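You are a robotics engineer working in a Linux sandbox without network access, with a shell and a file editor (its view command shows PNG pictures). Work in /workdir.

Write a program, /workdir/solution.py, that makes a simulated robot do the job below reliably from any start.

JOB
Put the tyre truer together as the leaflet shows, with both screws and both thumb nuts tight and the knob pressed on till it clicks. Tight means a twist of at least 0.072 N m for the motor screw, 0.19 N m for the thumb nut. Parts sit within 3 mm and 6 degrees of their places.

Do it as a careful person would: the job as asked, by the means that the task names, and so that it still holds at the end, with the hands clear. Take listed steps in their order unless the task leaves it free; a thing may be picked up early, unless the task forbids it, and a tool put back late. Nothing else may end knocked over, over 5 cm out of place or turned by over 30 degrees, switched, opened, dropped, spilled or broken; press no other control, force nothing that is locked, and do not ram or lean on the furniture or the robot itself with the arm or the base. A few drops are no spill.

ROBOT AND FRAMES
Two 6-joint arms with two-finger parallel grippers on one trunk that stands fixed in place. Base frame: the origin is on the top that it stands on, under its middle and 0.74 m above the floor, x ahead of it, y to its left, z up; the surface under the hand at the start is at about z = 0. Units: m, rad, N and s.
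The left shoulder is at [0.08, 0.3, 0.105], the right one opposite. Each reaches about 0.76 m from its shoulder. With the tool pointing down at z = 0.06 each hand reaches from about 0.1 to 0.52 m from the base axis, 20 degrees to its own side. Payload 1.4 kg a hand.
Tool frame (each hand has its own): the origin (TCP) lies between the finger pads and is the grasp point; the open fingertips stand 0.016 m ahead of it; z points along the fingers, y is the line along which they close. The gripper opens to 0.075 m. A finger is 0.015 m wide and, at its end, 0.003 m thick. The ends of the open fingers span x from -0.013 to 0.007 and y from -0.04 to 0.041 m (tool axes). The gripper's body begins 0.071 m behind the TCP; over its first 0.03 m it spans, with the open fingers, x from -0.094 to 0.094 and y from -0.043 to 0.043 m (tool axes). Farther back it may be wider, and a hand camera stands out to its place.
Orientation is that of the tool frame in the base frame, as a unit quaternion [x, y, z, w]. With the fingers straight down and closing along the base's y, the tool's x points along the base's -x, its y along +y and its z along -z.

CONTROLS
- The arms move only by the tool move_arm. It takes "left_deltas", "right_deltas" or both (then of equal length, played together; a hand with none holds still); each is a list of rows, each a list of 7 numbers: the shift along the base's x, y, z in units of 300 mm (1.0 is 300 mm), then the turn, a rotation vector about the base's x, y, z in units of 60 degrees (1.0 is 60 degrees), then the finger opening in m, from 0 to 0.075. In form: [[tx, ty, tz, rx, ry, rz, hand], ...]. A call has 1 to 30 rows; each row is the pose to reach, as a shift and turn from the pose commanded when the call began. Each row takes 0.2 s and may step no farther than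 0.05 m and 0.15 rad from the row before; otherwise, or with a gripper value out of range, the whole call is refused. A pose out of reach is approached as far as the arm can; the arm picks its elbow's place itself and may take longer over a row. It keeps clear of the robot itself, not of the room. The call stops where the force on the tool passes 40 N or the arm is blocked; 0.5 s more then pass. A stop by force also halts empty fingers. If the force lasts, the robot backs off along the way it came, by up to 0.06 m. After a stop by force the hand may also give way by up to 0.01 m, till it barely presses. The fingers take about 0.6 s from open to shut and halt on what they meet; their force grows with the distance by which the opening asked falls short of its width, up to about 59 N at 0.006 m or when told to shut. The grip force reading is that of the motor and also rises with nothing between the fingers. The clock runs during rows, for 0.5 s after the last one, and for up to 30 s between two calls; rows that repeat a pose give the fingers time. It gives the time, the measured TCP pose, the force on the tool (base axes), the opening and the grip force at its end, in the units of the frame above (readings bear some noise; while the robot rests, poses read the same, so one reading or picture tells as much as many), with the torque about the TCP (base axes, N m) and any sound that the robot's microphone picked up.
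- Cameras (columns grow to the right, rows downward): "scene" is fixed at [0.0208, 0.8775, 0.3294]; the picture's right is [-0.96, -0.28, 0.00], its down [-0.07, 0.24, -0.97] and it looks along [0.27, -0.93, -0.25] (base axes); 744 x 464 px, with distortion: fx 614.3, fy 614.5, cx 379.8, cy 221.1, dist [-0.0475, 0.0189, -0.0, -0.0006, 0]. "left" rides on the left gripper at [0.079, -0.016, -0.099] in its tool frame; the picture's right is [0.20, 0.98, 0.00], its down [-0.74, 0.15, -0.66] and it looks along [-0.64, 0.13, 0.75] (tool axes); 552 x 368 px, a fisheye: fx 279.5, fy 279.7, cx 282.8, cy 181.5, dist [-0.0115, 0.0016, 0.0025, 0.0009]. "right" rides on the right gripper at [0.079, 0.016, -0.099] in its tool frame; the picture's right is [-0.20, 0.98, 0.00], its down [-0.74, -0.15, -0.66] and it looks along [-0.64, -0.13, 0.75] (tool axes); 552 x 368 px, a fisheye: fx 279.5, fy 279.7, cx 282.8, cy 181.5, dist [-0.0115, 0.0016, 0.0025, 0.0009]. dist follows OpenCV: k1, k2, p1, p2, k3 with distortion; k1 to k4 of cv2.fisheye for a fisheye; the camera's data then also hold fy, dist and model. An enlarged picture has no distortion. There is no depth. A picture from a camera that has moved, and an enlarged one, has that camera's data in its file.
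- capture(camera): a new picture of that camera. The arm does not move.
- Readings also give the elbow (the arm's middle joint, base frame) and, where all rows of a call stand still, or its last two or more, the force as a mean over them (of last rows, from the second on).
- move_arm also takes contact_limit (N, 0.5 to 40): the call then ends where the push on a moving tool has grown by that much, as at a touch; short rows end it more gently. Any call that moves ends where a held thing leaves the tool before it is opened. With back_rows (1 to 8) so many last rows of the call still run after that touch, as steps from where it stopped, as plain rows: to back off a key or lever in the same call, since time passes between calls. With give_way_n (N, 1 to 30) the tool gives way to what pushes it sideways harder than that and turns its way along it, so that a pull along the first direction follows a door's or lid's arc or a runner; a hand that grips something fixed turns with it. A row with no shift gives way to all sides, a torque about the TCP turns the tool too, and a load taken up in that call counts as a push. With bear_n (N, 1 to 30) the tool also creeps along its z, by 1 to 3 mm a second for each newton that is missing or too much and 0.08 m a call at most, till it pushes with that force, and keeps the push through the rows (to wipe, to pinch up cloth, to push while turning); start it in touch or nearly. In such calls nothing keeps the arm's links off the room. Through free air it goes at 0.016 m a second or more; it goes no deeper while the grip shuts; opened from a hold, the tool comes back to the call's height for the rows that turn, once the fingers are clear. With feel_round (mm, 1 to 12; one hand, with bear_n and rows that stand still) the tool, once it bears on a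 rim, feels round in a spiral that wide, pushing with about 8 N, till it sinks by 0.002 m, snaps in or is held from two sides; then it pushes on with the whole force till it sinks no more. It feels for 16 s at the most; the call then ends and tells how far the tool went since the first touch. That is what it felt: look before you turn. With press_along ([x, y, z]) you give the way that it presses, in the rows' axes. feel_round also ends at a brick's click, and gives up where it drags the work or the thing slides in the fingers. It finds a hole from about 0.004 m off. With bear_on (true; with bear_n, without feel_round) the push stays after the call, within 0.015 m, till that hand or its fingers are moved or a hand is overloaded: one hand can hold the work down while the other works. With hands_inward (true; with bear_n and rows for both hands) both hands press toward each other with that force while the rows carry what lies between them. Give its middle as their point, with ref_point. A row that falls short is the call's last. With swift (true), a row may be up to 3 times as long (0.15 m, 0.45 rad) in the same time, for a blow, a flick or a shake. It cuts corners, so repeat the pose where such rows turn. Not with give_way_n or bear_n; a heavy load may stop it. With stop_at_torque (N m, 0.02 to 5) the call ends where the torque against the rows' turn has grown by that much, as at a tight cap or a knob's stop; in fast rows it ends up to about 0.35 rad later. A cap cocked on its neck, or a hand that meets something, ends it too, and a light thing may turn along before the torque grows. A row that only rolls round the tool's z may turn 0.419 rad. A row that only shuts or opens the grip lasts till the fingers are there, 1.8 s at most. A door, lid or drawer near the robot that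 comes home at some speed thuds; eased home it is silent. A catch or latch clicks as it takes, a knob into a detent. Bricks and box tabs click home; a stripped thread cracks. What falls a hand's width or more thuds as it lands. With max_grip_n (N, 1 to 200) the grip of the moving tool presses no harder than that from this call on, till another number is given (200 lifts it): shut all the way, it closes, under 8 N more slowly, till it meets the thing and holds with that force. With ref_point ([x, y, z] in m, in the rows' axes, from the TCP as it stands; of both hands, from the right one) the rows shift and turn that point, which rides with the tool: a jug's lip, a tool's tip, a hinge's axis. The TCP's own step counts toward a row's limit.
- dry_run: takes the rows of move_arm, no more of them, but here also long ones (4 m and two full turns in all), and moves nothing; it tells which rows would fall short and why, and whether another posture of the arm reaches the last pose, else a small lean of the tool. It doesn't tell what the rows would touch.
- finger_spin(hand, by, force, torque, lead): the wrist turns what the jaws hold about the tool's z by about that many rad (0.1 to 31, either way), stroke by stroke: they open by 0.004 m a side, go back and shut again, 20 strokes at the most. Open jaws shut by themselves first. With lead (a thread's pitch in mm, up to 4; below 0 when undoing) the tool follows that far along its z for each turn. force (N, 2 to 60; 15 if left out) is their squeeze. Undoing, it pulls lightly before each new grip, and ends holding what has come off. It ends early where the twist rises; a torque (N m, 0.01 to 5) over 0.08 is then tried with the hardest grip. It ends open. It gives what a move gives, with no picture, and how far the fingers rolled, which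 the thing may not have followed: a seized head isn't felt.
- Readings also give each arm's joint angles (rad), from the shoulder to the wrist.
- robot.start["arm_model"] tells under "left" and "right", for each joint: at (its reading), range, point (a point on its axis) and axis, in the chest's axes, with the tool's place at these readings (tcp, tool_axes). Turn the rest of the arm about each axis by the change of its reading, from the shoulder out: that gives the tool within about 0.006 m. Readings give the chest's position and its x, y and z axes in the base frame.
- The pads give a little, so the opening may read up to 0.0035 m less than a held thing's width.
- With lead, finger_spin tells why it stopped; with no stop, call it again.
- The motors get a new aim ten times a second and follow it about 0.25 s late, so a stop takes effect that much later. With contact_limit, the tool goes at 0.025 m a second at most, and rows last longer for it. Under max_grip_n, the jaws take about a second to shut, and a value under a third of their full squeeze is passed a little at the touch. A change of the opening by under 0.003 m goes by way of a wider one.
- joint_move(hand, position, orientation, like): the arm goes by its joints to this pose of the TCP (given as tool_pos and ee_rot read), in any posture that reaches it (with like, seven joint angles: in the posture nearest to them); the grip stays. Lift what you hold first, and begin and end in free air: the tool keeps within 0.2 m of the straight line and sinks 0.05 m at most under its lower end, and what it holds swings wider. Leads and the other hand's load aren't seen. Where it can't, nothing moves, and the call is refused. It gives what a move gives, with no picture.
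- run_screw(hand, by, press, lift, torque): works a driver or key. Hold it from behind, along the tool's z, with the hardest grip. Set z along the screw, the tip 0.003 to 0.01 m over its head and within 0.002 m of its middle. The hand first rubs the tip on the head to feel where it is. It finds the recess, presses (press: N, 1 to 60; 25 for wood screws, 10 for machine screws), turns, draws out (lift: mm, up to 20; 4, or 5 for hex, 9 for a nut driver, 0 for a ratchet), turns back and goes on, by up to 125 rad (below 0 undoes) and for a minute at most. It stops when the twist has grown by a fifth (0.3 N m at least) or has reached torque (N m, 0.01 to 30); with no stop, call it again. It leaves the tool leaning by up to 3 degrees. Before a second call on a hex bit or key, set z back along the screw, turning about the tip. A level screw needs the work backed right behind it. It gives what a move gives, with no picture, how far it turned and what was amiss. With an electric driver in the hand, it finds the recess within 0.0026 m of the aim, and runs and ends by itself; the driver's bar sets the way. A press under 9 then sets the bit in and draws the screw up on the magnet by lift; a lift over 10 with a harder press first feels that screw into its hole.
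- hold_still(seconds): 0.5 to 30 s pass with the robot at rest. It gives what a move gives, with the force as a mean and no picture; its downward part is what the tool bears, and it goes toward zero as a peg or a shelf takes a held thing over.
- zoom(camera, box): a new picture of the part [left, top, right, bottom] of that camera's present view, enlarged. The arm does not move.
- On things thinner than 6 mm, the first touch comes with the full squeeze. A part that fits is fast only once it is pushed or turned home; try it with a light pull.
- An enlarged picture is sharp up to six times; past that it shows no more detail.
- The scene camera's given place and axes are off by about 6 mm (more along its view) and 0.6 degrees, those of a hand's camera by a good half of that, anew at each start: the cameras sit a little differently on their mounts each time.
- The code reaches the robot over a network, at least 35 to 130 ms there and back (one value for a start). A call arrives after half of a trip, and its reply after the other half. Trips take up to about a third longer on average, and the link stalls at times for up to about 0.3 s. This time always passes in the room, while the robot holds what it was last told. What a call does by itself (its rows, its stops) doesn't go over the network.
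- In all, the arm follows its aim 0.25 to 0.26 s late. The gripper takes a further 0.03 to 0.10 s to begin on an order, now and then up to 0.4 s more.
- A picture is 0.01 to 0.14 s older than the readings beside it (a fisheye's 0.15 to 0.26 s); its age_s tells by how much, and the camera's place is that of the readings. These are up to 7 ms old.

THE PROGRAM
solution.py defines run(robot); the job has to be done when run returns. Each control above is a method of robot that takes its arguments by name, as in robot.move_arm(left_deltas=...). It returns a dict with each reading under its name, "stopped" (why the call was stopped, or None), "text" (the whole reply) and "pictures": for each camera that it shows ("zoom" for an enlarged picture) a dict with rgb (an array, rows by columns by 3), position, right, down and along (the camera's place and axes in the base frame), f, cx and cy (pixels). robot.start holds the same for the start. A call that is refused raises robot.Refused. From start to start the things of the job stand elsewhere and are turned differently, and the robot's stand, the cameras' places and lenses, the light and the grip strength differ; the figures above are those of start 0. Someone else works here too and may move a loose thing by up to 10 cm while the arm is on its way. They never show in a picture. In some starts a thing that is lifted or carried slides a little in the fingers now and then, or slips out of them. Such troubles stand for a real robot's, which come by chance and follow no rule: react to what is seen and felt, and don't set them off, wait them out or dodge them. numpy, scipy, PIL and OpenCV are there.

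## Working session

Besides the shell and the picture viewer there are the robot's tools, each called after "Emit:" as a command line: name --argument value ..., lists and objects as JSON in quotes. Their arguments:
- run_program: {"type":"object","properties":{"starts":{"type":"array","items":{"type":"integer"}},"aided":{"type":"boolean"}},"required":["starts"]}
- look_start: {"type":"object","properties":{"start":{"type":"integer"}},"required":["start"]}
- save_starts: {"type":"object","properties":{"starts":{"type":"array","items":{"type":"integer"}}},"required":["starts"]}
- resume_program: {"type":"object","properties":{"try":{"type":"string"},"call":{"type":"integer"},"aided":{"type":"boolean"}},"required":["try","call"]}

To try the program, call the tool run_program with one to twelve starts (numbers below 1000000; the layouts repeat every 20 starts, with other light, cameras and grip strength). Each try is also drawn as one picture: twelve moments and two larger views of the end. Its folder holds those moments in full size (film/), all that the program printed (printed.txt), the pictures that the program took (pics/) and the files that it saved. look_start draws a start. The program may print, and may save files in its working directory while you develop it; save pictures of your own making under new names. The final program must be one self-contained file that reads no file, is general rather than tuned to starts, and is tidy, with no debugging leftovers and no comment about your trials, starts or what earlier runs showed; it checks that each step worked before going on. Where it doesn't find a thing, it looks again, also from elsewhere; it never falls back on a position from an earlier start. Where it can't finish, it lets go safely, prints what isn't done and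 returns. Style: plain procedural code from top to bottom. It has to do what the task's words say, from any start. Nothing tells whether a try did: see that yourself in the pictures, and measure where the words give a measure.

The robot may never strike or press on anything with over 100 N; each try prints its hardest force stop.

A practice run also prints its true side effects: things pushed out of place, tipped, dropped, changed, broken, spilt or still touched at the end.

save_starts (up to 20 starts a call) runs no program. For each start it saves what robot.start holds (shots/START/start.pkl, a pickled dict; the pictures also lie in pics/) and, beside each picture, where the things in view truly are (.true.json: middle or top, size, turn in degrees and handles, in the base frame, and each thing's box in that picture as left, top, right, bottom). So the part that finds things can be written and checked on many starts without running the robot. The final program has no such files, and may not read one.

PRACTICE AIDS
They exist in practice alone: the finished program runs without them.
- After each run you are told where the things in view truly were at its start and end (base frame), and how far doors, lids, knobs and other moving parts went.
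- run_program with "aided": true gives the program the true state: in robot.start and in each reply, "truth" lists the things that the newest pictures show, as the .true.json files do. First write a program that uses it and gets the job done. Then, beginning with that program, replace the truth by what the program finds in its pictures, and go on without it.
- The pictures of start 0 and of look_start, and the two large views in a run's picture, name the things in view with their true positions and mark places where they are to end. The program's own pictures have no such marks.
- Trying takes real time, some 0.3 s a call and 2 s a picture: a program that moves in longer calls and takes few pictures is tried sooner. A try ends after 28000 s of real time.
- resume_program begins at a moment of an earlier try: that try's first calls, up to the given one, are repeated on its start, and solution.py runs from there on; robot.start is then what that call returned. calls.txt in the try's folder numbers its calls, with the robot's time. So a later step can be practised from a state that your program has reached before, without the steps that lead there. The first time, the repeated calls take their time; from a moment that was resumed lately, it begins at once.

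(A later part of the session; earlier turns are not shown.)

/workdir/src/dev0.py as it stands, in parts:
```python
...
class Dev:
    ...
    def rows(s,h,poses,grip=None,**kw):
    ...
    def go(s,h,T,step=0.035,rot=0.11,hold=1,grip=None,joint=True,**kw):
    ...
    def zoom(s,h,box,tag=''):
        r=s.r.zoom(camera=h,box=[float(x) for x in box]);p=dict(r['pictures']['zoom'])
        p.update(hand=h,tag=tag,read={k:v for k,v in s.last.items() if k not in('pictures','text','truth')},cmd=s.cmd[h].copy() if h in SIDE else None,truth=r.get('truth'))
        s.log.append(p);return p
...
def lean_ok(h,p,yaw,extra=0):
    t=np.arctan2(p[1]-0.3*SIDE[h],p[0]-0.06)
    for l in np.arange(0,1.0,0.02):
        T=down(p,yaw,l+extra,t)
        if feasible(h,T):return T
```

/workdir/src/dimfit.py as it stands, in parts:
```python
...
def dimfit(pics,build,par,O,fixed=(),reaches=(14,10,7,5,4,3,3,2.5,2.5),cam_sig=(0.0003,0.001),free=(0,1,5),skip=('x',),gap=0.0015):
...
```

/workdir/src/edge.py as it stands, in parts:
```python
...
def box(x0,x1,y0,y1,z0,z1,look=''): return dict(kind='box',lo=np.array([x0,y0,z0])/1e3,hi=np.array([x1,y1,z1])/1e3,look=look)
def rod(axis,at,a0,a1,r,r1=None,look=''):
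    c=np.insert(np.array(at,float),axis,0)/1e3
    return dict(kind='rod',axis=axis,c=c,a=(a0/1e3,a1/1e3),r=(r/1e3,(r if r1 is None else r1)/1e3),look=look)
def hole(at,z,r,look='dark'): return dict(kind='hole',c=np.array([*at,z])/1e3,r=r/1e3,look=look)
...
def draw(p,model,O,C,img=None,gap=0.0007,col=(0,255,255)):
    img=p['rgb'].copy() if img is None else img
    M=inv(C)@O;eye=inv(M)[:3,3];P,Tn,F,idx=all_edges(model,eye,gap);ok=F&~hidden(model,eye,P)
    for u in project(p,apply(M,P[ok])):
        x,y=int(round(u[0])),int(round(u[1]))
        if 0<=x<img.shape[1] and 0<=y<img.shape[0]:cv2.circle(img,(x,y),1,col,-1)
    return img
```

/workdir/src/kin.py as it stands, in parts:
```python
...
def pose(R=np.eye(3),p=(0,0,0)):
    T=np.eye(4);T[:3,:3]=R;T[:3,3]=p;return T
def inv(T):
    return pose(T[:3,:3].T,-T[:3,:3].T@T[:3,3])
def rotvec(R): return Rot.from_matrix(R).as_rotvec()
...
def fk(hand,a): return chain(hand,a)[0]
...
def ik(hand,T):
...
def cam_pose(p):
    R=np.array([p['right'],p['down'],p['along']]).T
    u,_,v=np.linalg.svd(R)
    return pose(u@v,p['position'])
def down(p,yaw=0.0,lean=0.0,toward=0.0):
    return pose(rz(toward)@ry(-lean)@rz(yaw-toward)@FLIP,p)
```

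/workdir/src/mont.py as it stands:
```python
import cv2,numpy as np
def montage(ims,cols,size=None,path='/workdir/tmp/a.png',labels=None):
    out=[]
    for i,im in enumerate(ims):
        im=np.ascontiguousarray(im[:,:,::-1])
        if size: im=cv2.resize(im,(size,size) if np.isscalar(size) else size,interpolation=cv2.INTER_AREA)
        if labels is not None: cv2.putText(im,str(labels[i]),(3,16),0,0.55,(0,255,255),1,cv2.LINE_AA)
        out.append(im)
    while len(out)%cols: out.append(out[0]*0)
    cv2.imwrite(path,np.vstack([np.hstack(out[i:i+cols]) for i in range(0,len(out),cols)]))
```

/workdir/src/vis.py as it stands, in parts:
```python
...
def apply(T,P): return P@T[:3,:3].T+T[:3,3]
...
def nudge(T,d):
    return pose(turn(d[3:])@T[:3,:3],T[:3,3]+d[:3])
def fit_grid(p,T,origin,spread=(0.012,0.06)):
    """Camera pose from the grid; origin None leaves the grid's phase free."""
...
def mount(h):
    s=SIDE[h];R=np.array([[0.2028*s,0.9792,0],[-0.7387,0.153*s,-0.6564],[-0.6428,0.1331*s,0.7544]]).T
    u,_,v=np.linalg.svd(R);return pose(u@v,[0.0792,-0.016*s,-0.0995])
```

View /workdir/tmp/a.png

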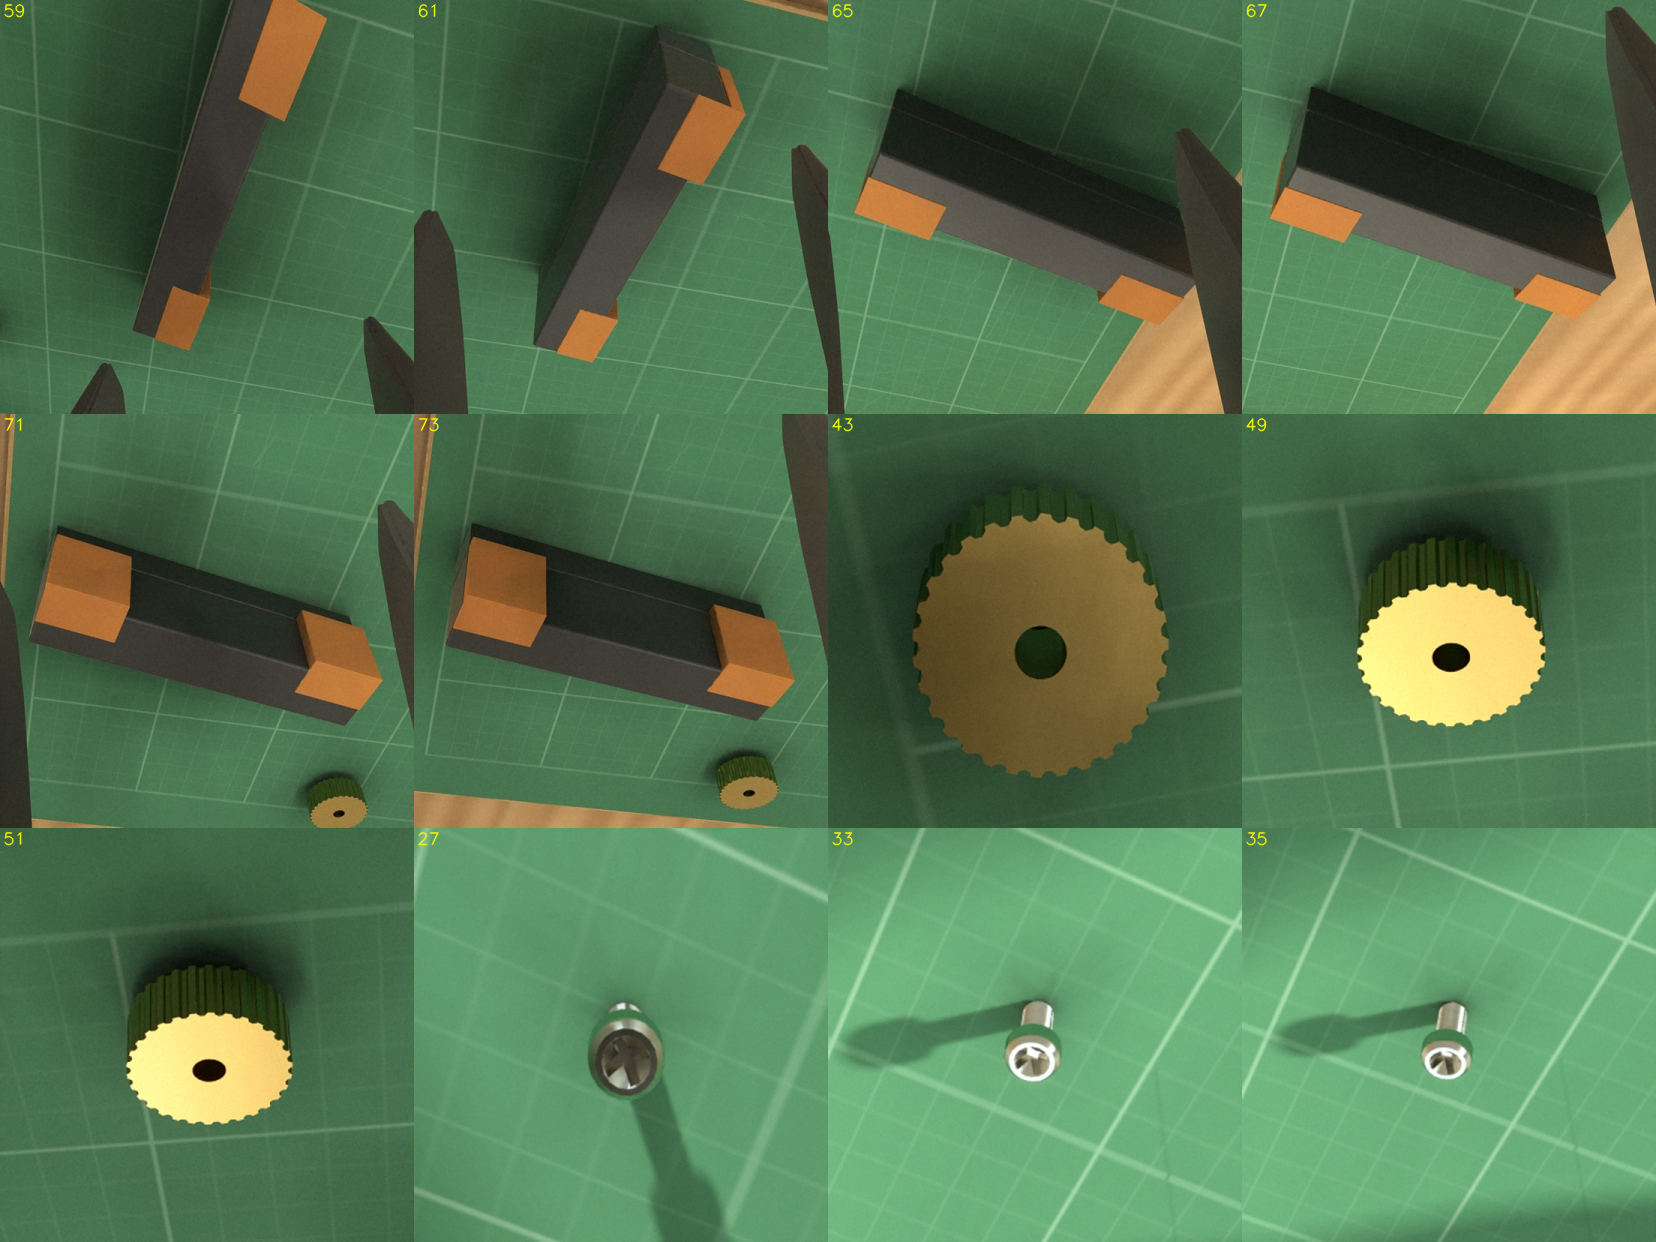

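```bash
cd /workdir
cat > tmp/fit2.py <<'E'
import sys;sys.path.insert(0,'src')
from dimfit import *
L=pickle.load(open('data/close11.pkl','rb'));K=pickle.load(open('data/close0.pkl','rb'))
ims=[]
def do(name,pics,build,par,O,show,**kw):
    print(name);par,O,C=dimfit(pics,build,par,O,**kw)
    ims.extend(draw(pics[i],build(**par),O,C[i]) for i in show)
def spindle(z,gw,rg,w0,w1,rw,h0,rh,ra,rr):
    m=[rod(0,(0,z),-gw,gw,rg),rod(0,(0,z),-h0,h0,ra)]
    for s in(-1,1):m+=[rod(0,(0,z),*sorted((s*w0,s*w1)),rw),rod(0,(0,z),*sorted((s*h0,s*w0)),rh),rod(0,(0,z),*sorted((s*w0-0.05,s*w1+0.05)),rr)]
    return m
do('spindle',[p for p in L if p['tag']=='spindle0'],spindle,dict(z=15.4,gw=3,rg=14.5,w0=37,w1=47,rw=10.5,h0=33,rh=3.5,ra=2,rr=7.5),pose(rz(np.radians(-46)),[0.383,-0.226,0.006]),[1,3],reaches=(20,14,10,7,5,4,3,3))
def clamp(hx,hy,z0,z1,f0,f1,fy0,fy1,ox,oy,rh):
    return [box(-hx,hx,-hy,hy,z0,z1),box(f0,f1,fy0,fy1,0,z0),box(-f1,-f0,fy0,fy1,0,z0),hole((ox,oy),z1,rh),hole((-ox,oy),z1,rh)]
do('clamp',[p for p in L if p['tag']=='clamp0'],clamp,dict(hx=35,hy=12.4,z0=12,z1=19,f0=20,f1=32,fy0=-11.8,fy1=11.8,ox=26,oy=5.6,rh=2.7),pose(rz(np.radians(-63)),[0.2846,-0.2528,0.006]),[1,2])
def block(hx,y0,y1,z0,z1,p0,p1,q0,q1,pz0,pz1):
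    return [box(-hx,hx,y0,y1,0,z0),box(-hx,hx,y0,y1,z0,z1),box(p0,p1,q0,q1,pz0,pz1),box(-p1,-p0,q0,q1,pz0,pz1)]
def blockm(**k):return block(**k)
pics=[p for p in K if p['tag']=='block0']
def ray(p,u,v):
    d=p['T'][:3,:3]@[(u%414*552/414-p['cx'])/p['f'],(v%414*552/414-p['cy'])/p['f'],1];return p['T'][:3,3],d/np.linalg.norm(d)
def tri(*obs):
    A=np.zeros((3,3));b=np.zeros(3)
    for i,u,v in obs:
        c,d=ray(K[i],u,v);M=np.eye(3)-np.outer(d,d);A+=M;b+=M@c
    return np.linalg.solve(A,b)
O=pose(rz(np.radians(-9)),[0.274,-0.212,0.006])
for obs in [((61,745,113),(65,1160,324),(71,35,623)),((61,745,113),(71,38,594)),((61,701,96),(71,35,623)),((61,658,170),(71,115,642)),((61,702,185),(71,130,606)),((61,669,82),(71,30,640)),((61,535,345),(71,346,724)),((61,592,362),(71,382,681)),((61,657,27),(67,1596,196)),((61,710,42),(71,58,526)),((61,729,70),(71,57,535))][1:]:
    print((apply(inv(O),tri(*obs))*1000).round(1))
def disc(r,z,rh):return [rod(2,(0,0),0,z,r)]+([hole((0,0),z,rh)] if rh>0.1 else [])
do('nut',[p for p in K if p['tag']=='nut0'],disc,dict(r=12.2,z=14,rh=2.5),pose(np.eye(3),[0.357,-0.308,0.006]),[3],free=(0,1),reaches=(25,20,14,10,7,5,4,3))
do('knob',[p for p in L if p['tag']=='knob0'],disc,dict(r=11,z=16,rh=0),pose(np.eye(3),[0.244,0.151,0.006]),[1],free=(0,1),fixed=('rh',),reaches=(25,20,14,10,7,5,4,3))
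def screw(r,z0,z1,z2,rh,rt):return [rod(2,(0,0),0,z0,r),rod(2,(0,0),z0,z1,rh),rod(2,(0,0),z1,z2,rh,rt)]
do('screw',[p for p in K if p['tag']=='screw0']+[],screw,dict(r=2.4,z0=10.5,z1=13.5,z2=15,rh=4.5,rt=3.6),pose(np.eye(3),[0.291,0.353,0.006]),[3,0],free=(0,1),reaches=(14,10,7,5,4,3),gap=0.0007)
montage(ims,4,size=414)
E
time python3 tmp/fit2.py
```

```text
spindle
z=15.90(0.23) gw=3.25(0.03) rg=16.07(0.05) w0=36.09(0.05) w1=47.04(0.07) rw=10.91(0.07) h0=31.56(0.05) rh=4.44(0.04) ra=1.61(0.02) rr=8.69(0.04)
O [ 0.3832 -0.2257  0.006 ] [ -0.      -0.     -46.2864] mad 0.8374540135264397 cams [0.05 0.1  0.04 0.28 0.16 0.35]
clamp
hx=35.01(0.03) hy=12.48(0.01) z0=12.13(0.07) z1=18.70(0.07) f0=20.08(0.05) f1=31.97(0.05) fy0=-12.36(0.03) fy1=11.67(0.08) ox=26.06(0.03) oy=5.55(0.03) rh=2.79(0.02)
O [ 0.2852 -0.2528  0.006 ] [  0.      -0.     -62.9697] mad 0.24572405219078064 cams [0.13 0.13 0.11 0.37 0.4  0.14]
[-55.2   9.9  42.4]
[-53.8  -2.   39.9]
[-29.6  -2.1  38.9]
[-29.7  11.8  38.7]
[-53.4 -10.5  37.7]
[ 53.9 -10.7  37.9]
[53.9 11.2 39.1]
[-53.7 -11.    0.8]
[-53.9   6.6  -0.8]
[-53.6  11.4  12.9]
nut
r=12.23(0.02) z=14.30(0.15) rh=2.51(0.02)
O [ 0.3573 -0.3077  0.006 ] [-0. -0.  0.] mad 1.276635318994522 cams [0.16 0.07 0.03 0.16 0.28 0.13]
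knob
r=11.06(0.01) z=16.06(0.05)
O [0.2444 0.1514 0.006 ] [ 0. -0.  0.] mad 0.17637032270431519 cams [0.09 0.15 0.06 0.3  0.19 0.09]
screw
r=2.54(0.03) z0=9.63(0.09) z1=12.72(0.08) z2=14.04(0.08) rh=4.34(0.01) rt=3.64(0.02)
O [0.2913 0.3534 0.006 ] [ 0. -0.  0.] mad 0.5776121243834496 cams [0.25 0.27 0.13 1.01 0.7  0.21]
real	0m3.382s
user	0m4.590s
sys	0m0.499s
```

View /workdir/tmp/a.png

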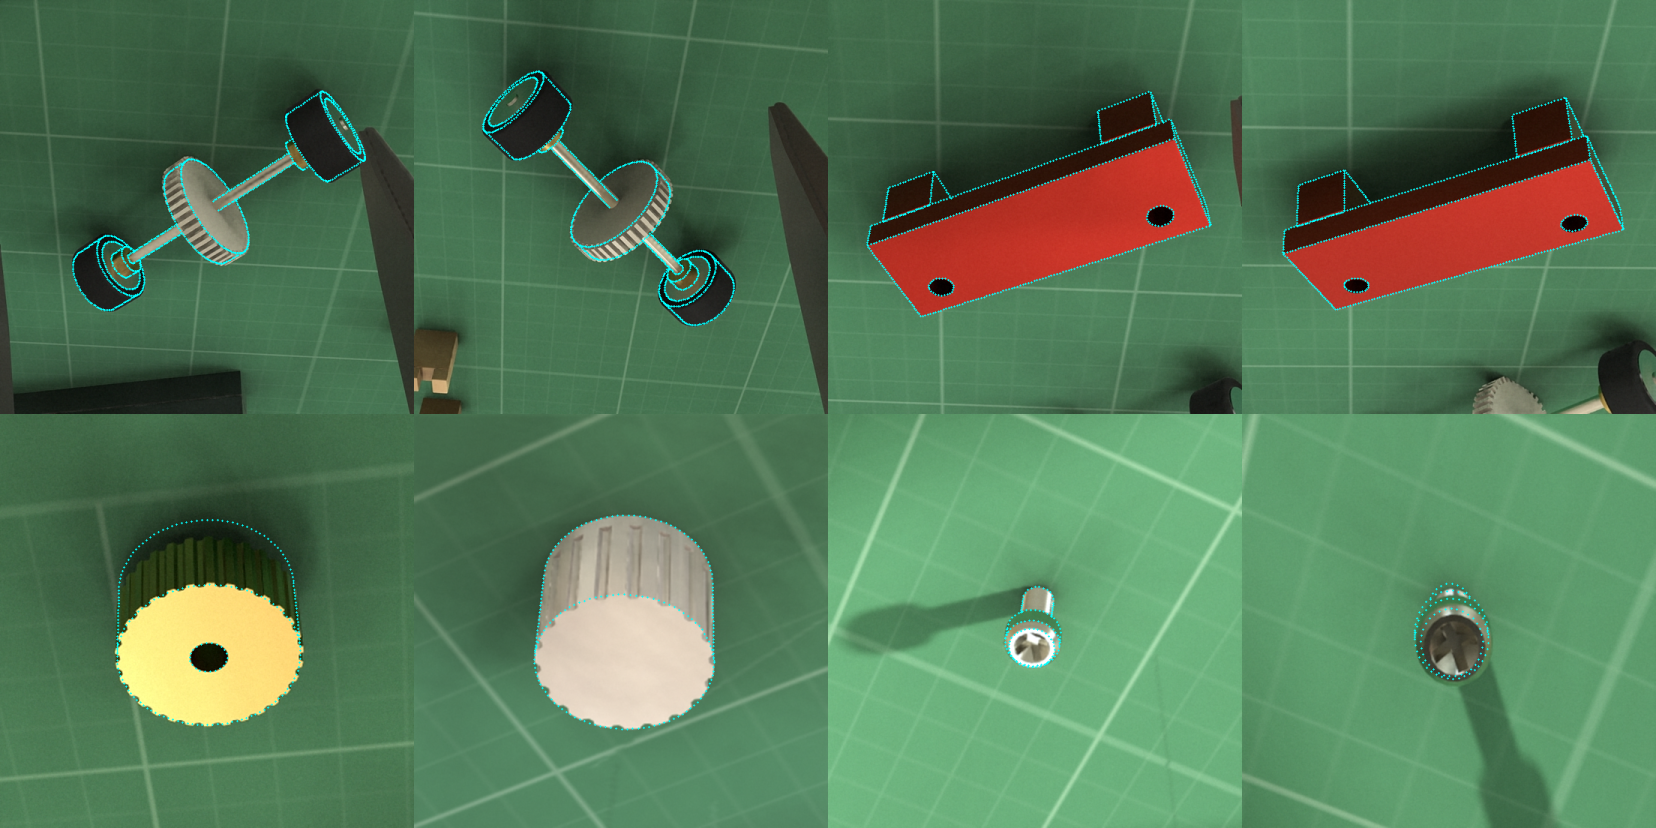

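```bash
cd /workdir; cat > tmp/fit3.py <<'E'
import sys;sys.path.insert(0,'src')
from dimfit import *
L=pickle.load(open('data/close11.pkl','rb'));K=pickle.load(open('data/close0.pkl','rb'))
ims=[]
def do(name,pics,build,par,O,show,**kw):
    print(name);par,O,C=dimfit(pics,build,par,O,**kw)
    ims.extend(draw(pics[i],build(**par),O,C[i]) for i in show)
def block(hx,hy,z0,z1,p0,p1,q0,q1,pz0,pz1):
    return [box(-hx,hx,-hy,hy,0,z0),box(-hx,hx,-hy,hy,z0,z1),box(p0,p1,q0,q1,pz0,pz1),box(-p1,-p0,q0,q1,pz0,pz1)]
pics=[p for p in K if p['tag']=='block0']
O=pose(rz(np.radians(-9)),[0.274,-0.212,0.006])@pose(p=[0,-0.002,0])
do('block',pics,block,dict(hx=54,hy=9,z0=13,z1=38,p0=30,p1=54,q0=0,q1=13.6,pz0=13,pz1=38.5),O,[1,6,3])
def spindle(z,gw,rg,w0,w1,rw,h0,rh,ra,rr):
    m=[rod(0,(0,z),-gw,gw,rg),rod(0,(0,z),-h0,h0,ra)]
    for s in(-1,1):m+=[rod(0,(0,z),*sorted((s*w0,s*w1)),rw),rod(0,(0,z),*sorted((s*h0,s*w0)),rh),rod(0,(0,z),*sorted((s*w0-0.05,s*w1+0.05)),rr)]
    return m
pics=[p for p in L if p['tag']=='spindle0']
for p in pics: p['rgb']=cv2.resize(p['rgb'],None,fx=1,fy=1)
do('spindle',pics,spindle,dict(z=15.9,gw=3.25,rg=15.9,w0=36,w1=47,rw=11,h0=31.6,rh=4,ra=2,rr=8.5),pose(rz(np.radians(-46.3)),[0.3832,-0.2257,0.006]),[],reaches=(4,3,3,2,2))
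ims.append(cv2.resize(L[101]['rgb'][100:280,340:520],(552,552)));ims.append(cv2.resize(L[105]['rgb'][280:460,270:450],(552,552)));ims.append(cv2.resize(K[61]['rgb'][10:260,250:500],(552,552)))
montage(ims,3,size=480)
E
time python3 tmp/fit3.py
```

```text
block
hx=53.90(0.04) hy=9.38(0.02) z0=11.52(0.07) z1=37.47(0.06) p0=30.00(0.03) p1=54.01(0.04) q0=-0.44(0.03) q1=13.71(0.03) pz0=12.19(0.10) pz1=38.33(0.06)
O [ 0.274  -0.2142  0.006 ] [-0.    -0.    -9.202] mad 0.31688159704208374 cams [0.11 0.14 0.11 0.45 0.26 0.19]
spindle
z=15.76(0.23) gw=3.21(0.04) rg=15.87(0.06) w0=36.15(0.05) w1=46.88(0.06) rw=11.49(0.04) h0=31.57(0.05) rh=4.38(0.04) ra=1.73(0.03) rr=8.67(0.04)
O [ 0.3832 -0.2257  0.006 ] [  0.       0.     -46.2947] mad 0.4911139514297247 cams [0.06 0.08 0.05 0.12 0.08 0.25]
real	0m2.086s
user	0m3.498s
sys	0m0.249s
```

View /workdir/tmp/a.png

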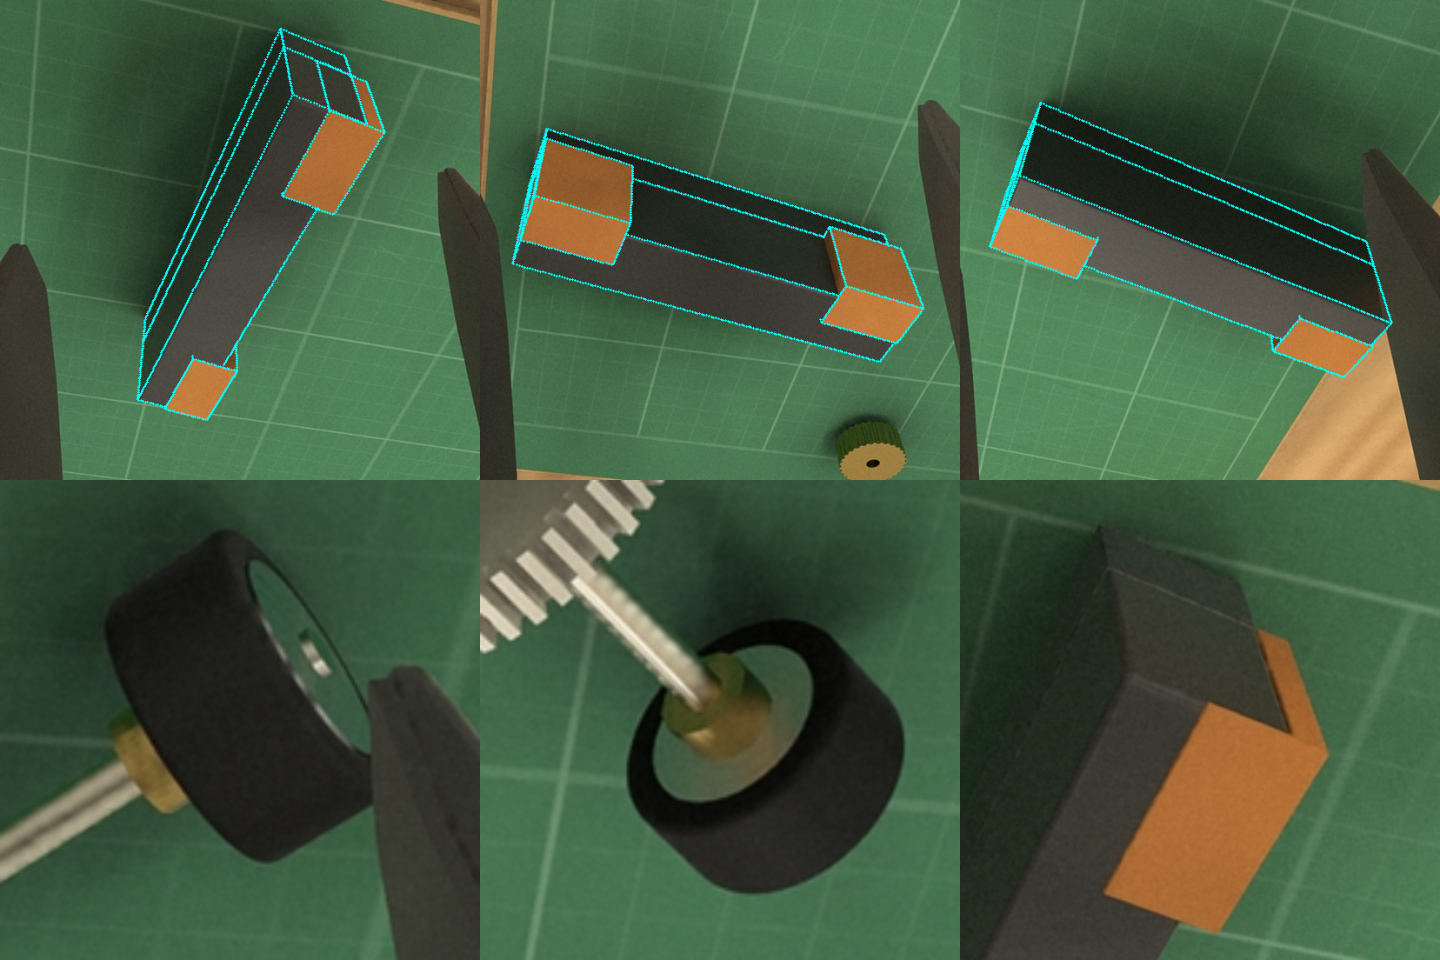

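```bash
cd /workdir
cat > solution.py <<'E'
import sys;sys.path.insert(0,'/workdir/src')
from dev0 import *
from vis import *
def run(robot):
    d=Dev(robot);out=open('log.txt','w');o=np.array([0.37,0.075]);h='right'
    p=d.cmd[h][:3,3]+[0,0,0.03];d.go(h,lean_ok(h,p,0))
    T0=down([0.36,-0.08,0.07],0.6)
    d.go(h,lean_ok(h,[0.36,-0.08,0.13],0.6));d.go(h,T0,hold=0)
    def true():
        w=d.zoom(h,[80,0,480,200]);f=fit_grid(w,cam_pose(w),o);return f['T']@inv(mount(h)),cam_pose(w)@inv(mount(h))
    for i in range(5):
        print('settle',((np.array(d.last[h+'_tool_pos'])-T0[:3,3])*1e3).round(1),d.last[h+'_force'],file=out);d.last=robot.hold_still(seconds=0.5)
    A0,B0=true()
    rad=np.array([0.3,0.22,0]);rad/=np.linalg.norm(rad);R=np.array([rad,np.cross([0,0,1],rad),[0,0,1]])
    off=np.zeros(3)
    for k,steps in [(0,[.5,.5,.5,.5,-.5,-.5,-.5,-.5,2,-2]),(1,[.5,.5,.5,.5,-.5,-.5,-.5,-.5,2,-2]),(2,[-.5,-.5,-.5,-.5,.5,.5,.5,.5,-10,10])]:
        for s in steps:
            off[k]+=s;T=T0.copy();T[:3,3]+=R.T@off/1e3
            r=d.rows(h,[T]);a=R@(np.array(r[h+'_tool_pos'])-T0[:3,3])*1e3
            d.last=r=robot.hold_still(seconds=1.0);b=R@(np.array(r[h+'_tool_pos'])-T0[:3,3])*1e3
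            A,B=true()
            print(off,'read',a.round(1),b.round(1),'true',(R@(A-A0)[:3,3]*1e3).round(1),np.degrees(R@rotvec(A[:3,:3]@A0[:3,:3].T)).round(1),'F',(R@r[h+'_mean force']).round(1),file=out)
    out.close()
E
```

```text
(no output)
```

Emit:
run_program --starts '[11]'

```text
start 11: the program ran to its end; ended at 89 s after 99 calls; force stops 0; side effects: none; picture: runs/008_start11/film.png
truly, at the start (base frame, m): truer motor middle [0.402, 0.222, 0.027], turned -4.0 degrees; wheel spindle middle [0.383, -0.226, 0.021], turned -46.0 degrees; spindle clamp middle [0.285, -0.253, 0.016], turned -63.0 degrees; abrasive block middle [0.506, -0.254, 0.025], turned -76.0 degrees; motor screw middle [0.386, 0.269, 0.014], turned -155.0 degrees; motor screw middle [0.268, 0.004, 0.014], turned 133.0 degrees; thumb nut middle [0.395, -0.334, 0.013], turned 95.0 degrees; thumb nut middle [0.262, 0.071, 0.013], turned 165.0 degrees; speed knob middle [0.244, 0.151, 0.014], turned 46.0 degrees; stubby screwdriver middle [0.389, 0.371, 0.054], turned 76.0 degrees; truer bed middle [0.378, 0.075, 0.043], turned -90.0 degrees; truer work board middle [0.37, 0.075, 0.02], turned -90.0 degrees; truer leaflet middle [0.647, 0.06, 0.133], turned -89.0 degrees
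truly, at the end (base frame, m): truer motor middle [0.402, 0.222, 0.027], turned -4.0 degrees; wheel spindle middle [0.383, -0.226, 0.021], turned -46.0 degrees; spindle clamp middle [0.285, -0.253, 0.016], turned -63.0 degrees; abrasive block middle [0.506, -0.254, 0.025], turned -76.0 degrees; motor screw middle [0.386, 0.269, 0.014], turned -155.0 degrees; motor screw middle [0.268, 0.004, 0.014], turned 133.0 degrees; thumb nut middle [0.395, -0.334, 0.013], turned 95.0 degrees; thumb nut middle [0.262, 0.071, 0.013], turned 165.0 degrees; speed knob middle [0.244, 0.151, 0.014], turned 46.0 degrees; stubby screwdriver middle [0.389, 0.371, 0.054], turned 76.0 degrees; truer bed middle [0.378, 0.075, 0.043], turned -90.0 degrees; truer work board middle [0.37, 0.075, 0.02], turned -90.0 degrees; truer leaflet middle [0.647, 0.06, 0.133], turned -89.0 degrees
```

```bash
cd /workdir; cat $(ls -d runs/* | tail -1)/log.txt
```

```text
settle [0.  1.5 3.7] [1.6, 1.2, 2.5]
settle [-0.2  1.5  3.7] [1.4, 0.7, 1.4]
settle [-0.2  1.5  3.6] [0.7, 0.5, 0.8]
settle [-0.3  1.4  3.6] [1.5, 1.2, 1.4]
settle [-0.3  1.4  3.5] [0.3, 0.9, 1.0]
[0.5 0.  0. ] read [-0.3  0.8  1.7] [-0.2  1.1  1.8] true [-0.6 -0.1 -2. ] [-0.1  0.2 -0. ] F [-1.6  0.   0.1]
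[1. 0. 0.] read [-0.2  1.1  1.8] [-0.1  1.1  1.8] true [-0.6 -0.1 -2.1] [-0.1  0.2 -0. ] F [-1.4 -0.   0.1]
[1.5 0.  0. ] read [-0.   0.8  0.3] [0.  0.7 0.4] true [-0.5 -0.  -3. ] [-0.   0.3 -0. ] F [-2.7  0.3 -0.8]
[2. 0. 0.] read [0.  0.7 0.4] [0.1 0.8 0.4] true [-0.5 -0.  -3. ] [-0.   0.3 -0. ] F [-2.7  0.2 -0.8]
[1.5 0.  0. ] read [0.2 0.7 0.4] [0.2 0.7 0.4] true [-0.5 -0.1 -3. ] [-0.   0.3 -0. ] F [-2.8  0.4 -0.7]
[1. 0. 0.] read [0.2 0.7 0.4] [0.3 0.7 0.4] true [-0.4 -0.1 -3. ] [-0.   0.3 -0. ] F [-2.2  0.2 -0.6]
[0.5 0.  0. ] read [0.3 0.5 0.4] [0.2 0.5 0.4] true [-0.4 -0.2 -3.1] [-0.   0.3 -0.1] F [0.5 0.  0.6]
[0. 0. 0.] read [-0.3  1.   0. ] [-0.3  1.  -0.1] true [-1.  -0.4 -4. ] [-0.1  0.5 -0. ] F [1.7 0.2 0.8]
[2. 0. 0.] read [0.8 1.1 0.4] [0.9 1.1 0.5] true [ 0.3 -0.5 -3.4] [-0.   0.3 -0. ] F [-3.1  0.2 -0.8]
[0. 0. 0.] read [ 0.4  0.6 -0.2] [ 0.2  0.8 -0.6] true [-0.5 -0.3 -4.2] [-0.1  0.4 -0.1] F [ 2.2 -0.   0.7]
[0.  0.5 0. ] read [ 0.2  0.7 -0.6] [ 0.2  0.7 -0.6] true [-0.5 -0.3 -4.2] [-0.1  0.4 -0.1] F [1.8 0.2 0.4]
[0. 1. 0.] read [-0.2  1.5 -0.2] [-0.1  1.3 -0.4] true [-0.6 -0.3 -4.2] [-0.1  0.4 -0.1] F [1.5 0.  0.4]
[0.  1.5 0. ] read [-0.1  1.3 -0.4] [-0.1  1.3 -0.4] true [-0.7 -0.3 -4.2] [-0.1  0.4 -0.1] F [1.3 0.1 0.3]
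[0. 2. 0.] read [-0.1  1.3 -0.4] [-0.1  1.3 -0.4] true [-0.7 -0.3 -4.2] [-0.1  0.4 -0.1] F [ 1.6 -0.   0.4]
[0.  1.5 0. ] read [-0.2  1.4 -0.4] [-0.2  1.4 -0.4] true [-0.7 -0.3 -4.2] [-0.1  0.4 -0.1] F [ 1.6 -0.2  0.3]
[0. 1. 0.] read [-0.2  1.4 -0.4] [-0.2  1.4 -0.4] true [-0.8 -0.3 -4.2] [-0.1  0.4 -0.1] F [1.3 0.  0.2]
[0.  0.5 0. ] read [-0.2  1.4 -0.4] [-0.3  1.3 -0.4] true [-0.8 -0.3 -4.2] [-0.1  0.4 -0.1] F [ 1.2 -0.1  0.5]
[0. 0. 0.] read [-0.1  0.8 -0.4] [-0.1  0.8 -0.4] true [-0.9 -0.4 -4.2] [-0.1  0.4 -0.1] F [1.1 0.2 0.3]
[0. 2. 0.] read [-0.1  2.3 -0.4] [-0.2  2.  -0.5] true [-0.8 -0.3 -4.2] [-0.1  0.4 -0.1] F [ 1.4 -0.1  0.4]
[0. 0. 0.] read [-0.1  0.7 -0.3] [-0.   0.6 -0.3] true [-0.8 -0.3 -4.2] [-0.1  0.4 -0.1] F [ 0.5  0.1 -0.2]
[ 0.   0.  -0.5] read [ 0.   1.1 -0.4] [-0.   1.1 -0.4] true [-0.8 -0.3 -4.3] [-0.1  0.4 -0.1] F [1.5 0.1 0.8]
[ 0.  0. -1.] read [-0.1  1.8 -0.7] [ 0.   0.9 -0.6] true [-0.9 -0.4 -4.3] [-0.1  0.4 -0.1] F [1.5 0.1 0.7]
[ 0.   0.  -1.5] read [-0.1  0.9 -0.6] [-0.1  0.9 -0.6] true [-0.9 -0.4 -4.4] [-0.1  0.4 -0.1] F [ 1.  -0.   0.6]
[ 0.  0. -2.] read [ 0.3  0.9 -0.7] [ 0.3  0.9 -0.7] true [-0.7 -0.4 -4.4] [-0.1  0.4 -0.1] F [0.4 0.  0.4]
[ 0.   0.  -1.5] read [ 0.3  0.9 -0.7] [ 0.2  0.8 -0.8] true [-0.7 -0.4 -4.5] [-0.1  0.4 -0.1] F [ 0.1 -0.   0.3]
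[ 0.  0. -1.] read [-0.7  1.  -1.2] [-0.5  0.8 -1.1] true [-1.2 -0.6 -4.9] [-0.1  0.5 -0.1] F [-0.5 -0.  -0.1]
[ 0.   0.  -0.5] read [-0.6  0.8 -1. ] [-0.5  0.8 -1. ] true [-1.1 -0.6 -4.8] [-0.1  0.4 -0.1] F [-1.2  0.1 -1.1]
[0. 0. 0.] read [-0.5  0.8 -1. ] [-0.5  0.7 -0.9] true [-1.1 -0.6 -4.8] [-0.1  0.4 -0.1] F [-1.3  0.1 -0.9]
[  0.   0. -10.] read [ 0.3  0.8 -8.5] [ 0.3  0.7 -8.5] true [ -0.7  -0.7 -12.2] [-0.1  0.2 -0.1] F [1.1 0.5 0.9]
[0. 0. 0.] read [-1.   0.3 -2.6] [-0.9  0.8 -2.5] true [-1.4 -0.8 -6.4] [-0.   0.5 -0.1] F [-1.5  0.1 -1.2]
```

```bash
cd /workdir
cat > solution.py <<'E'
import sys;sys.path.insert(0,'/workdir/src')
from dev0 import *
from vis import *
def run(robot):
    d=Dev(robot);out=open('log.txt','w');o=np.array([0.37,0.075]);h='right'
    p=d.cmd[h][:3,3]+[0,0,0.03];d.go(h,lean_ok(h,p,0))
    T0=down([0.36,-0.08,0.07],0.6)
    d.go(h,lean_ok(h,[0.36,-0.08,0.13],0.6));d.go(h,T0,hold=3)
    def true():
        w=d.zoom(h,[80,0,480,200]);f=fit_grid(w,cam_pose(w),o);return f['T']@inv(mount(h)),cam_pose(w)@inv(mount(h))
    A0,B0=true()
    rad=np.array([0.3,0.22,0]);rad/=np.linalg.norm(rad);R=np.array([rad,np.cross([0,0,1],rad),[0,0,1]])
    def at(T,v,w=(0,0,0)):return nudge(T,np.r_[R.T@np.array(v)/1e3,R.T@np.array(w)])
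    for mode in ('one','dither','jone'):
        print(mode,file=out)
        for off in [(0,0,0),(0,0,0),(0,0,0),(.5,0,0),(1,0,0),(1,.5,0),(1,1,0),(-1,-1,0),(0,0,0),(0,0,-5)]:
            T=at(T0,off);a=ik(h,T)
            if mode=='one':P=[at(T,[0,8,12],[.03,.03,.04])]*2+[at(T,[0,4,11],[.015,.015,.02]),at(T,[0,0,10]),at(T,[0,0,7]),at(T,[0,0,4]),at(T,[0,0,2]),T,T,T]
            elif mode=='dither':P=[fk(h,a+np.array([.012,-.012,.02,.03,.03,.03])*s) for s in np.repeat([1,-.85,.7,-.55,.42,-.3,.2,-.1,0],2)]
            else:P=[fk(h,a+np.array([.02,-.025,-.025,.04,.04,.04])*s) for s in (1,1,.7,.45,.25,.1,0,0,0)]
            if off[2]<0:P=[at(T0,[0,0,-2]),at(T0,[0,0,-4]),T,T,T]
            r=d.rows(h,P);b=R@(np.array(r[h+'_tool_pos'])-T[:3,3])*1e3
            A,B=true()
            print(off,'read-cmd',b.round(1),'true-cmd',(R@(A-A0)[:3,3]*1e3-off).round(1),np.degrees(R@rotvec(A[:3,:3]@A0[:3,:3].T)).round(1),'F',(R@r[h+'_mean force']).round(1),r['t'],file=out)
    out.close()
E
```

```text
(no output)
```

Emit:
run_program --starts '[11]' --aided true

```text
start 11: the program crashed; ended at 36 s after 26 calls; force stops 0; side effects: none; picture: runs/009_start11/film.png
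truly, at the start (base frame, m): truer motor middle [0.402, 0.222, 0.027], turned -4.0 degrees; wheel spindle middle [0.383, -0.226, 0.021], turned -46.0 degrees; spindle clamp middle [0.285, -0.253, 0.016], turned -63.0 degrees; abrasive block middle [0.506, -0.254, 0.025], turned -76.0 degrees; motor screw middle [0.386, 0.269, 0.014], turned -155.0 degrees; motor screw middle [0.268, 0.004, 0.014], turned 133.0 degrees; thumb nut middle [0.395, -0.334, 0.013], turned 95.0 degrees; thumb nut middle [0.262, 0.071, 0.013], turned 165.0 degrees; speed knob middle [0.244, 0.151, 0.014], turned 46.0 degrees; stubby screwdriver middle [0.389, 0.371, 0.054], turned 76.0 degrees; truer bed middle [0.378, 0.075, 0.043], turned -90.0 degrees; truer work board middle [0.37, 0.075, 0.02], turned -90.0 degrees; truer leaflet middle [0.647, 0.06, 0.133], turned -89.0 degrees
truly, at the end (base frame, m): truer motor middle [0.402, 0.222, 0.027], turned -4.0 degrees; wheel spindle middle [0.383, -0.226, 0.021], turned -46.0 degrees; spindle clamp middle [0.285, -0.253, 0.016], turned -63.0 degrees; abrasive block middle [0.506, -0.254, 0.025], turned -76.0 degrees; motor screw middle [0.386, 0.269, 0.014], turned -155.0 degrees; motor screw middle [0.268, 0.004, 0.014], turned 133.0 degrees; thumb nut middle [0.395, -0.334, 0.013], turned 95.0 degrees; thumb nut middle [0.262, 0.071, 0.013], turned 165.0 degrees; speed knob middle [0.244, 0.151, 0.014], turned 46.0 degrees; stubby screwdriver middle [0.389, 0.371, 0.054], turned 76.0 degrees; truer bed middle [0.378, 0.075, 0.043], turned -90.0 degrees; truer work board middle [0.37, 0.075, 0.02], turned -90.0 degrees; truer leaflet middle [0.647, 0.06, 0.133], turned -89.0 degrees
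Traceback (most recent call last):
  File "solution.py", line 24, in run
    print(off,'read-cmd',b.round(1),'true-cmd',(R@(A-A0)[:3,3]*1e3-off).round(1),np.degrees(R@rotvec(A[:3,:3]@A0[:3,:3].T)).round(1),'F',(R@r[h+'_mean force']).round(1),r['t'],file=out)
                                                                                                                                            ~^^^^^^^^^^^^^^^^^
KeyError: 'right_mean force'
```

```bash
cd /workdir; cat $(ls -d runs/* | tail -1)/log.txt
```

```text
one
(0, 0, 0) read-cmd [-0.1  1.8  0.7] true-cmd [-0.5  1.2 -2.2] [0.2 0.5 0.6] F [3.2 0.2 0.9] 7.6
(0, 0, 0) read-cmd [ 0.1  1.3 -1.3] true-cmd [-0.6  0.4 -4.2] [0.3 0.8 0.5] F [6.  0.1 1.9] 10.4
(0, 0, 0) read-cmd [ 0.4  1.2 -0.5] true-cmd [-0.1  0.5 -3.3] [0.1 0.5 0.2] F [2.5 0.  1.6] 13.2
(0.5, 0, 0) read-cmd [0.2 1.2 0. ] true-cmd [-0.3  0.8 -2.7] [0.2 0.6 0.6] F [3.4 0.7 1. ] 16.1
(1, 0, 0) read-cmd [-0.3  0.7 -0.6] true-cmd [-0.7  0.2 -3.3] [0.2 0.7 0.4] F [4.8 0.4 1.6] 18.9
(1, 0.5, 0) read-cmd [-0.5  0.5 -0.7] true-cmd [-1.  -0.  -3.4] [0.2 0.7 0.4] F [ 3.1 -0.2  1. ] 21.7
(1, 1, 0) read-cmd [-0.4  0.9 -1. ] true-cmd [-0.8  0.1 -3.9] [0.3 0.6 0.3] F [ 1.1 -0.2  0.3] 24.5
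(-1, -1, 0) read-cmd [-0.4  0.8 -1.1] true-cmd [-1.2  0.2 -3.8] [-0.1  0.9  0.2] F [ 2.7 -0.1  1. ] 27.3
(0, 0, 0) read-cmd [-0.1  1.1 -0.1] true-cmd [-0.5  0.2 -3. ] [0.2 0.5 0.4] F [2.1 0.2 1.4] 30.1
(0, 0, -5) read-cmd [-0.3  1.  -0.4] true-cmd [-1.   0.4 -3. ] [0.2 0.5 0.3] F [1.3 0.4 1. ] 31.9
dither
```

```bash
cd /workdir; sed -i "s/_mean force/_force/; s/for mode in ('one','dither','jone')/for mode in ('dither','jone','one')/" solution.py
```

```text
(no output)
```

Emit:
run_program --starts '[11]' --aided true

```text
start 11: the program ran to its end; ended at 99 s after 64 calls; force stops 0; side effects: none; picture: runs/010_start11/film.png
truly, at the start (base frame, m): truer motor middle [0.402, 0.222, 0.027], turned -4.0 degrees; wheel spindle middle [0.383, -0.226, 0.021], turned -46.0 degrees; spindle clamp middle [0.285, -0.253, 0.016], turned -63.0 degrees; abrasive block middle [0.506, -0.254, 0.025], turned -76.0 degrees; motor screw middle [0.386, 0.269, 0.014], turned -155.0 degrees; motor screw middle [0.268, 0.004, 0.014], turned 133.0 degrees; thumb nut middle [0.395, -0.334, 0.013], turned 95.0 degrees; thumb nut middle [0.262, 0.071, 0.013], turned 165.0 degrees; speed knob middle [0.244, 0.151, 0.014], turned 46.0 degrees; stubby screwdriver middle [0.389, 0.371, 0.054], turned 76.0 degrees; truer bed middle [0.378, 0.075, 0.043], turned -90.0 degrees; truer work board middle [0.37, 0.075, 0.02], turned -90.0 degrees; truer leaflet middle [0.647, 0.06, 0.133], turned -89.0 degrees
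truly, at the end (base frame, m): truer motor middle [0.402, 0.222, 0.027], turned -4.0 degrees; wheel spindle middle [0.383, -0.226, 0.021], turned -46.0 degrees; spindle clamp middle [0.285, -0.253, 0.016], turned -63.0 degrees; abrasive block middle [0.506, -0.254, 0.025], turned -76.0 degrees; motor screw middle [0.386, 0.269, 0.014], turned -155.0 degrees; motor screw middle [0.268, 0.004, 0.014], turned 133.0 degrees; thumb nut middle [0.395, -0.334, 0.013], turned 95.0 degrees; thumb nut middle [0.262, 0.071, 0.013], turned 165.0 degrees; speed knob middle [0.244, 0.151, 0.014], turned 46.0 degrees; stubby screwdriver middle [0.389, 0.371, 0.054], turned 76.0 degrees; truer bed middle [0.378, 0.075, 0.043], turned -90.0 degrees; truer work board middle [0.37, 0.075, 0.02], turned -90.0 degrees; truer leaflet middle [0.647, 0.06, 0.133], turned -89.0 degrees
```

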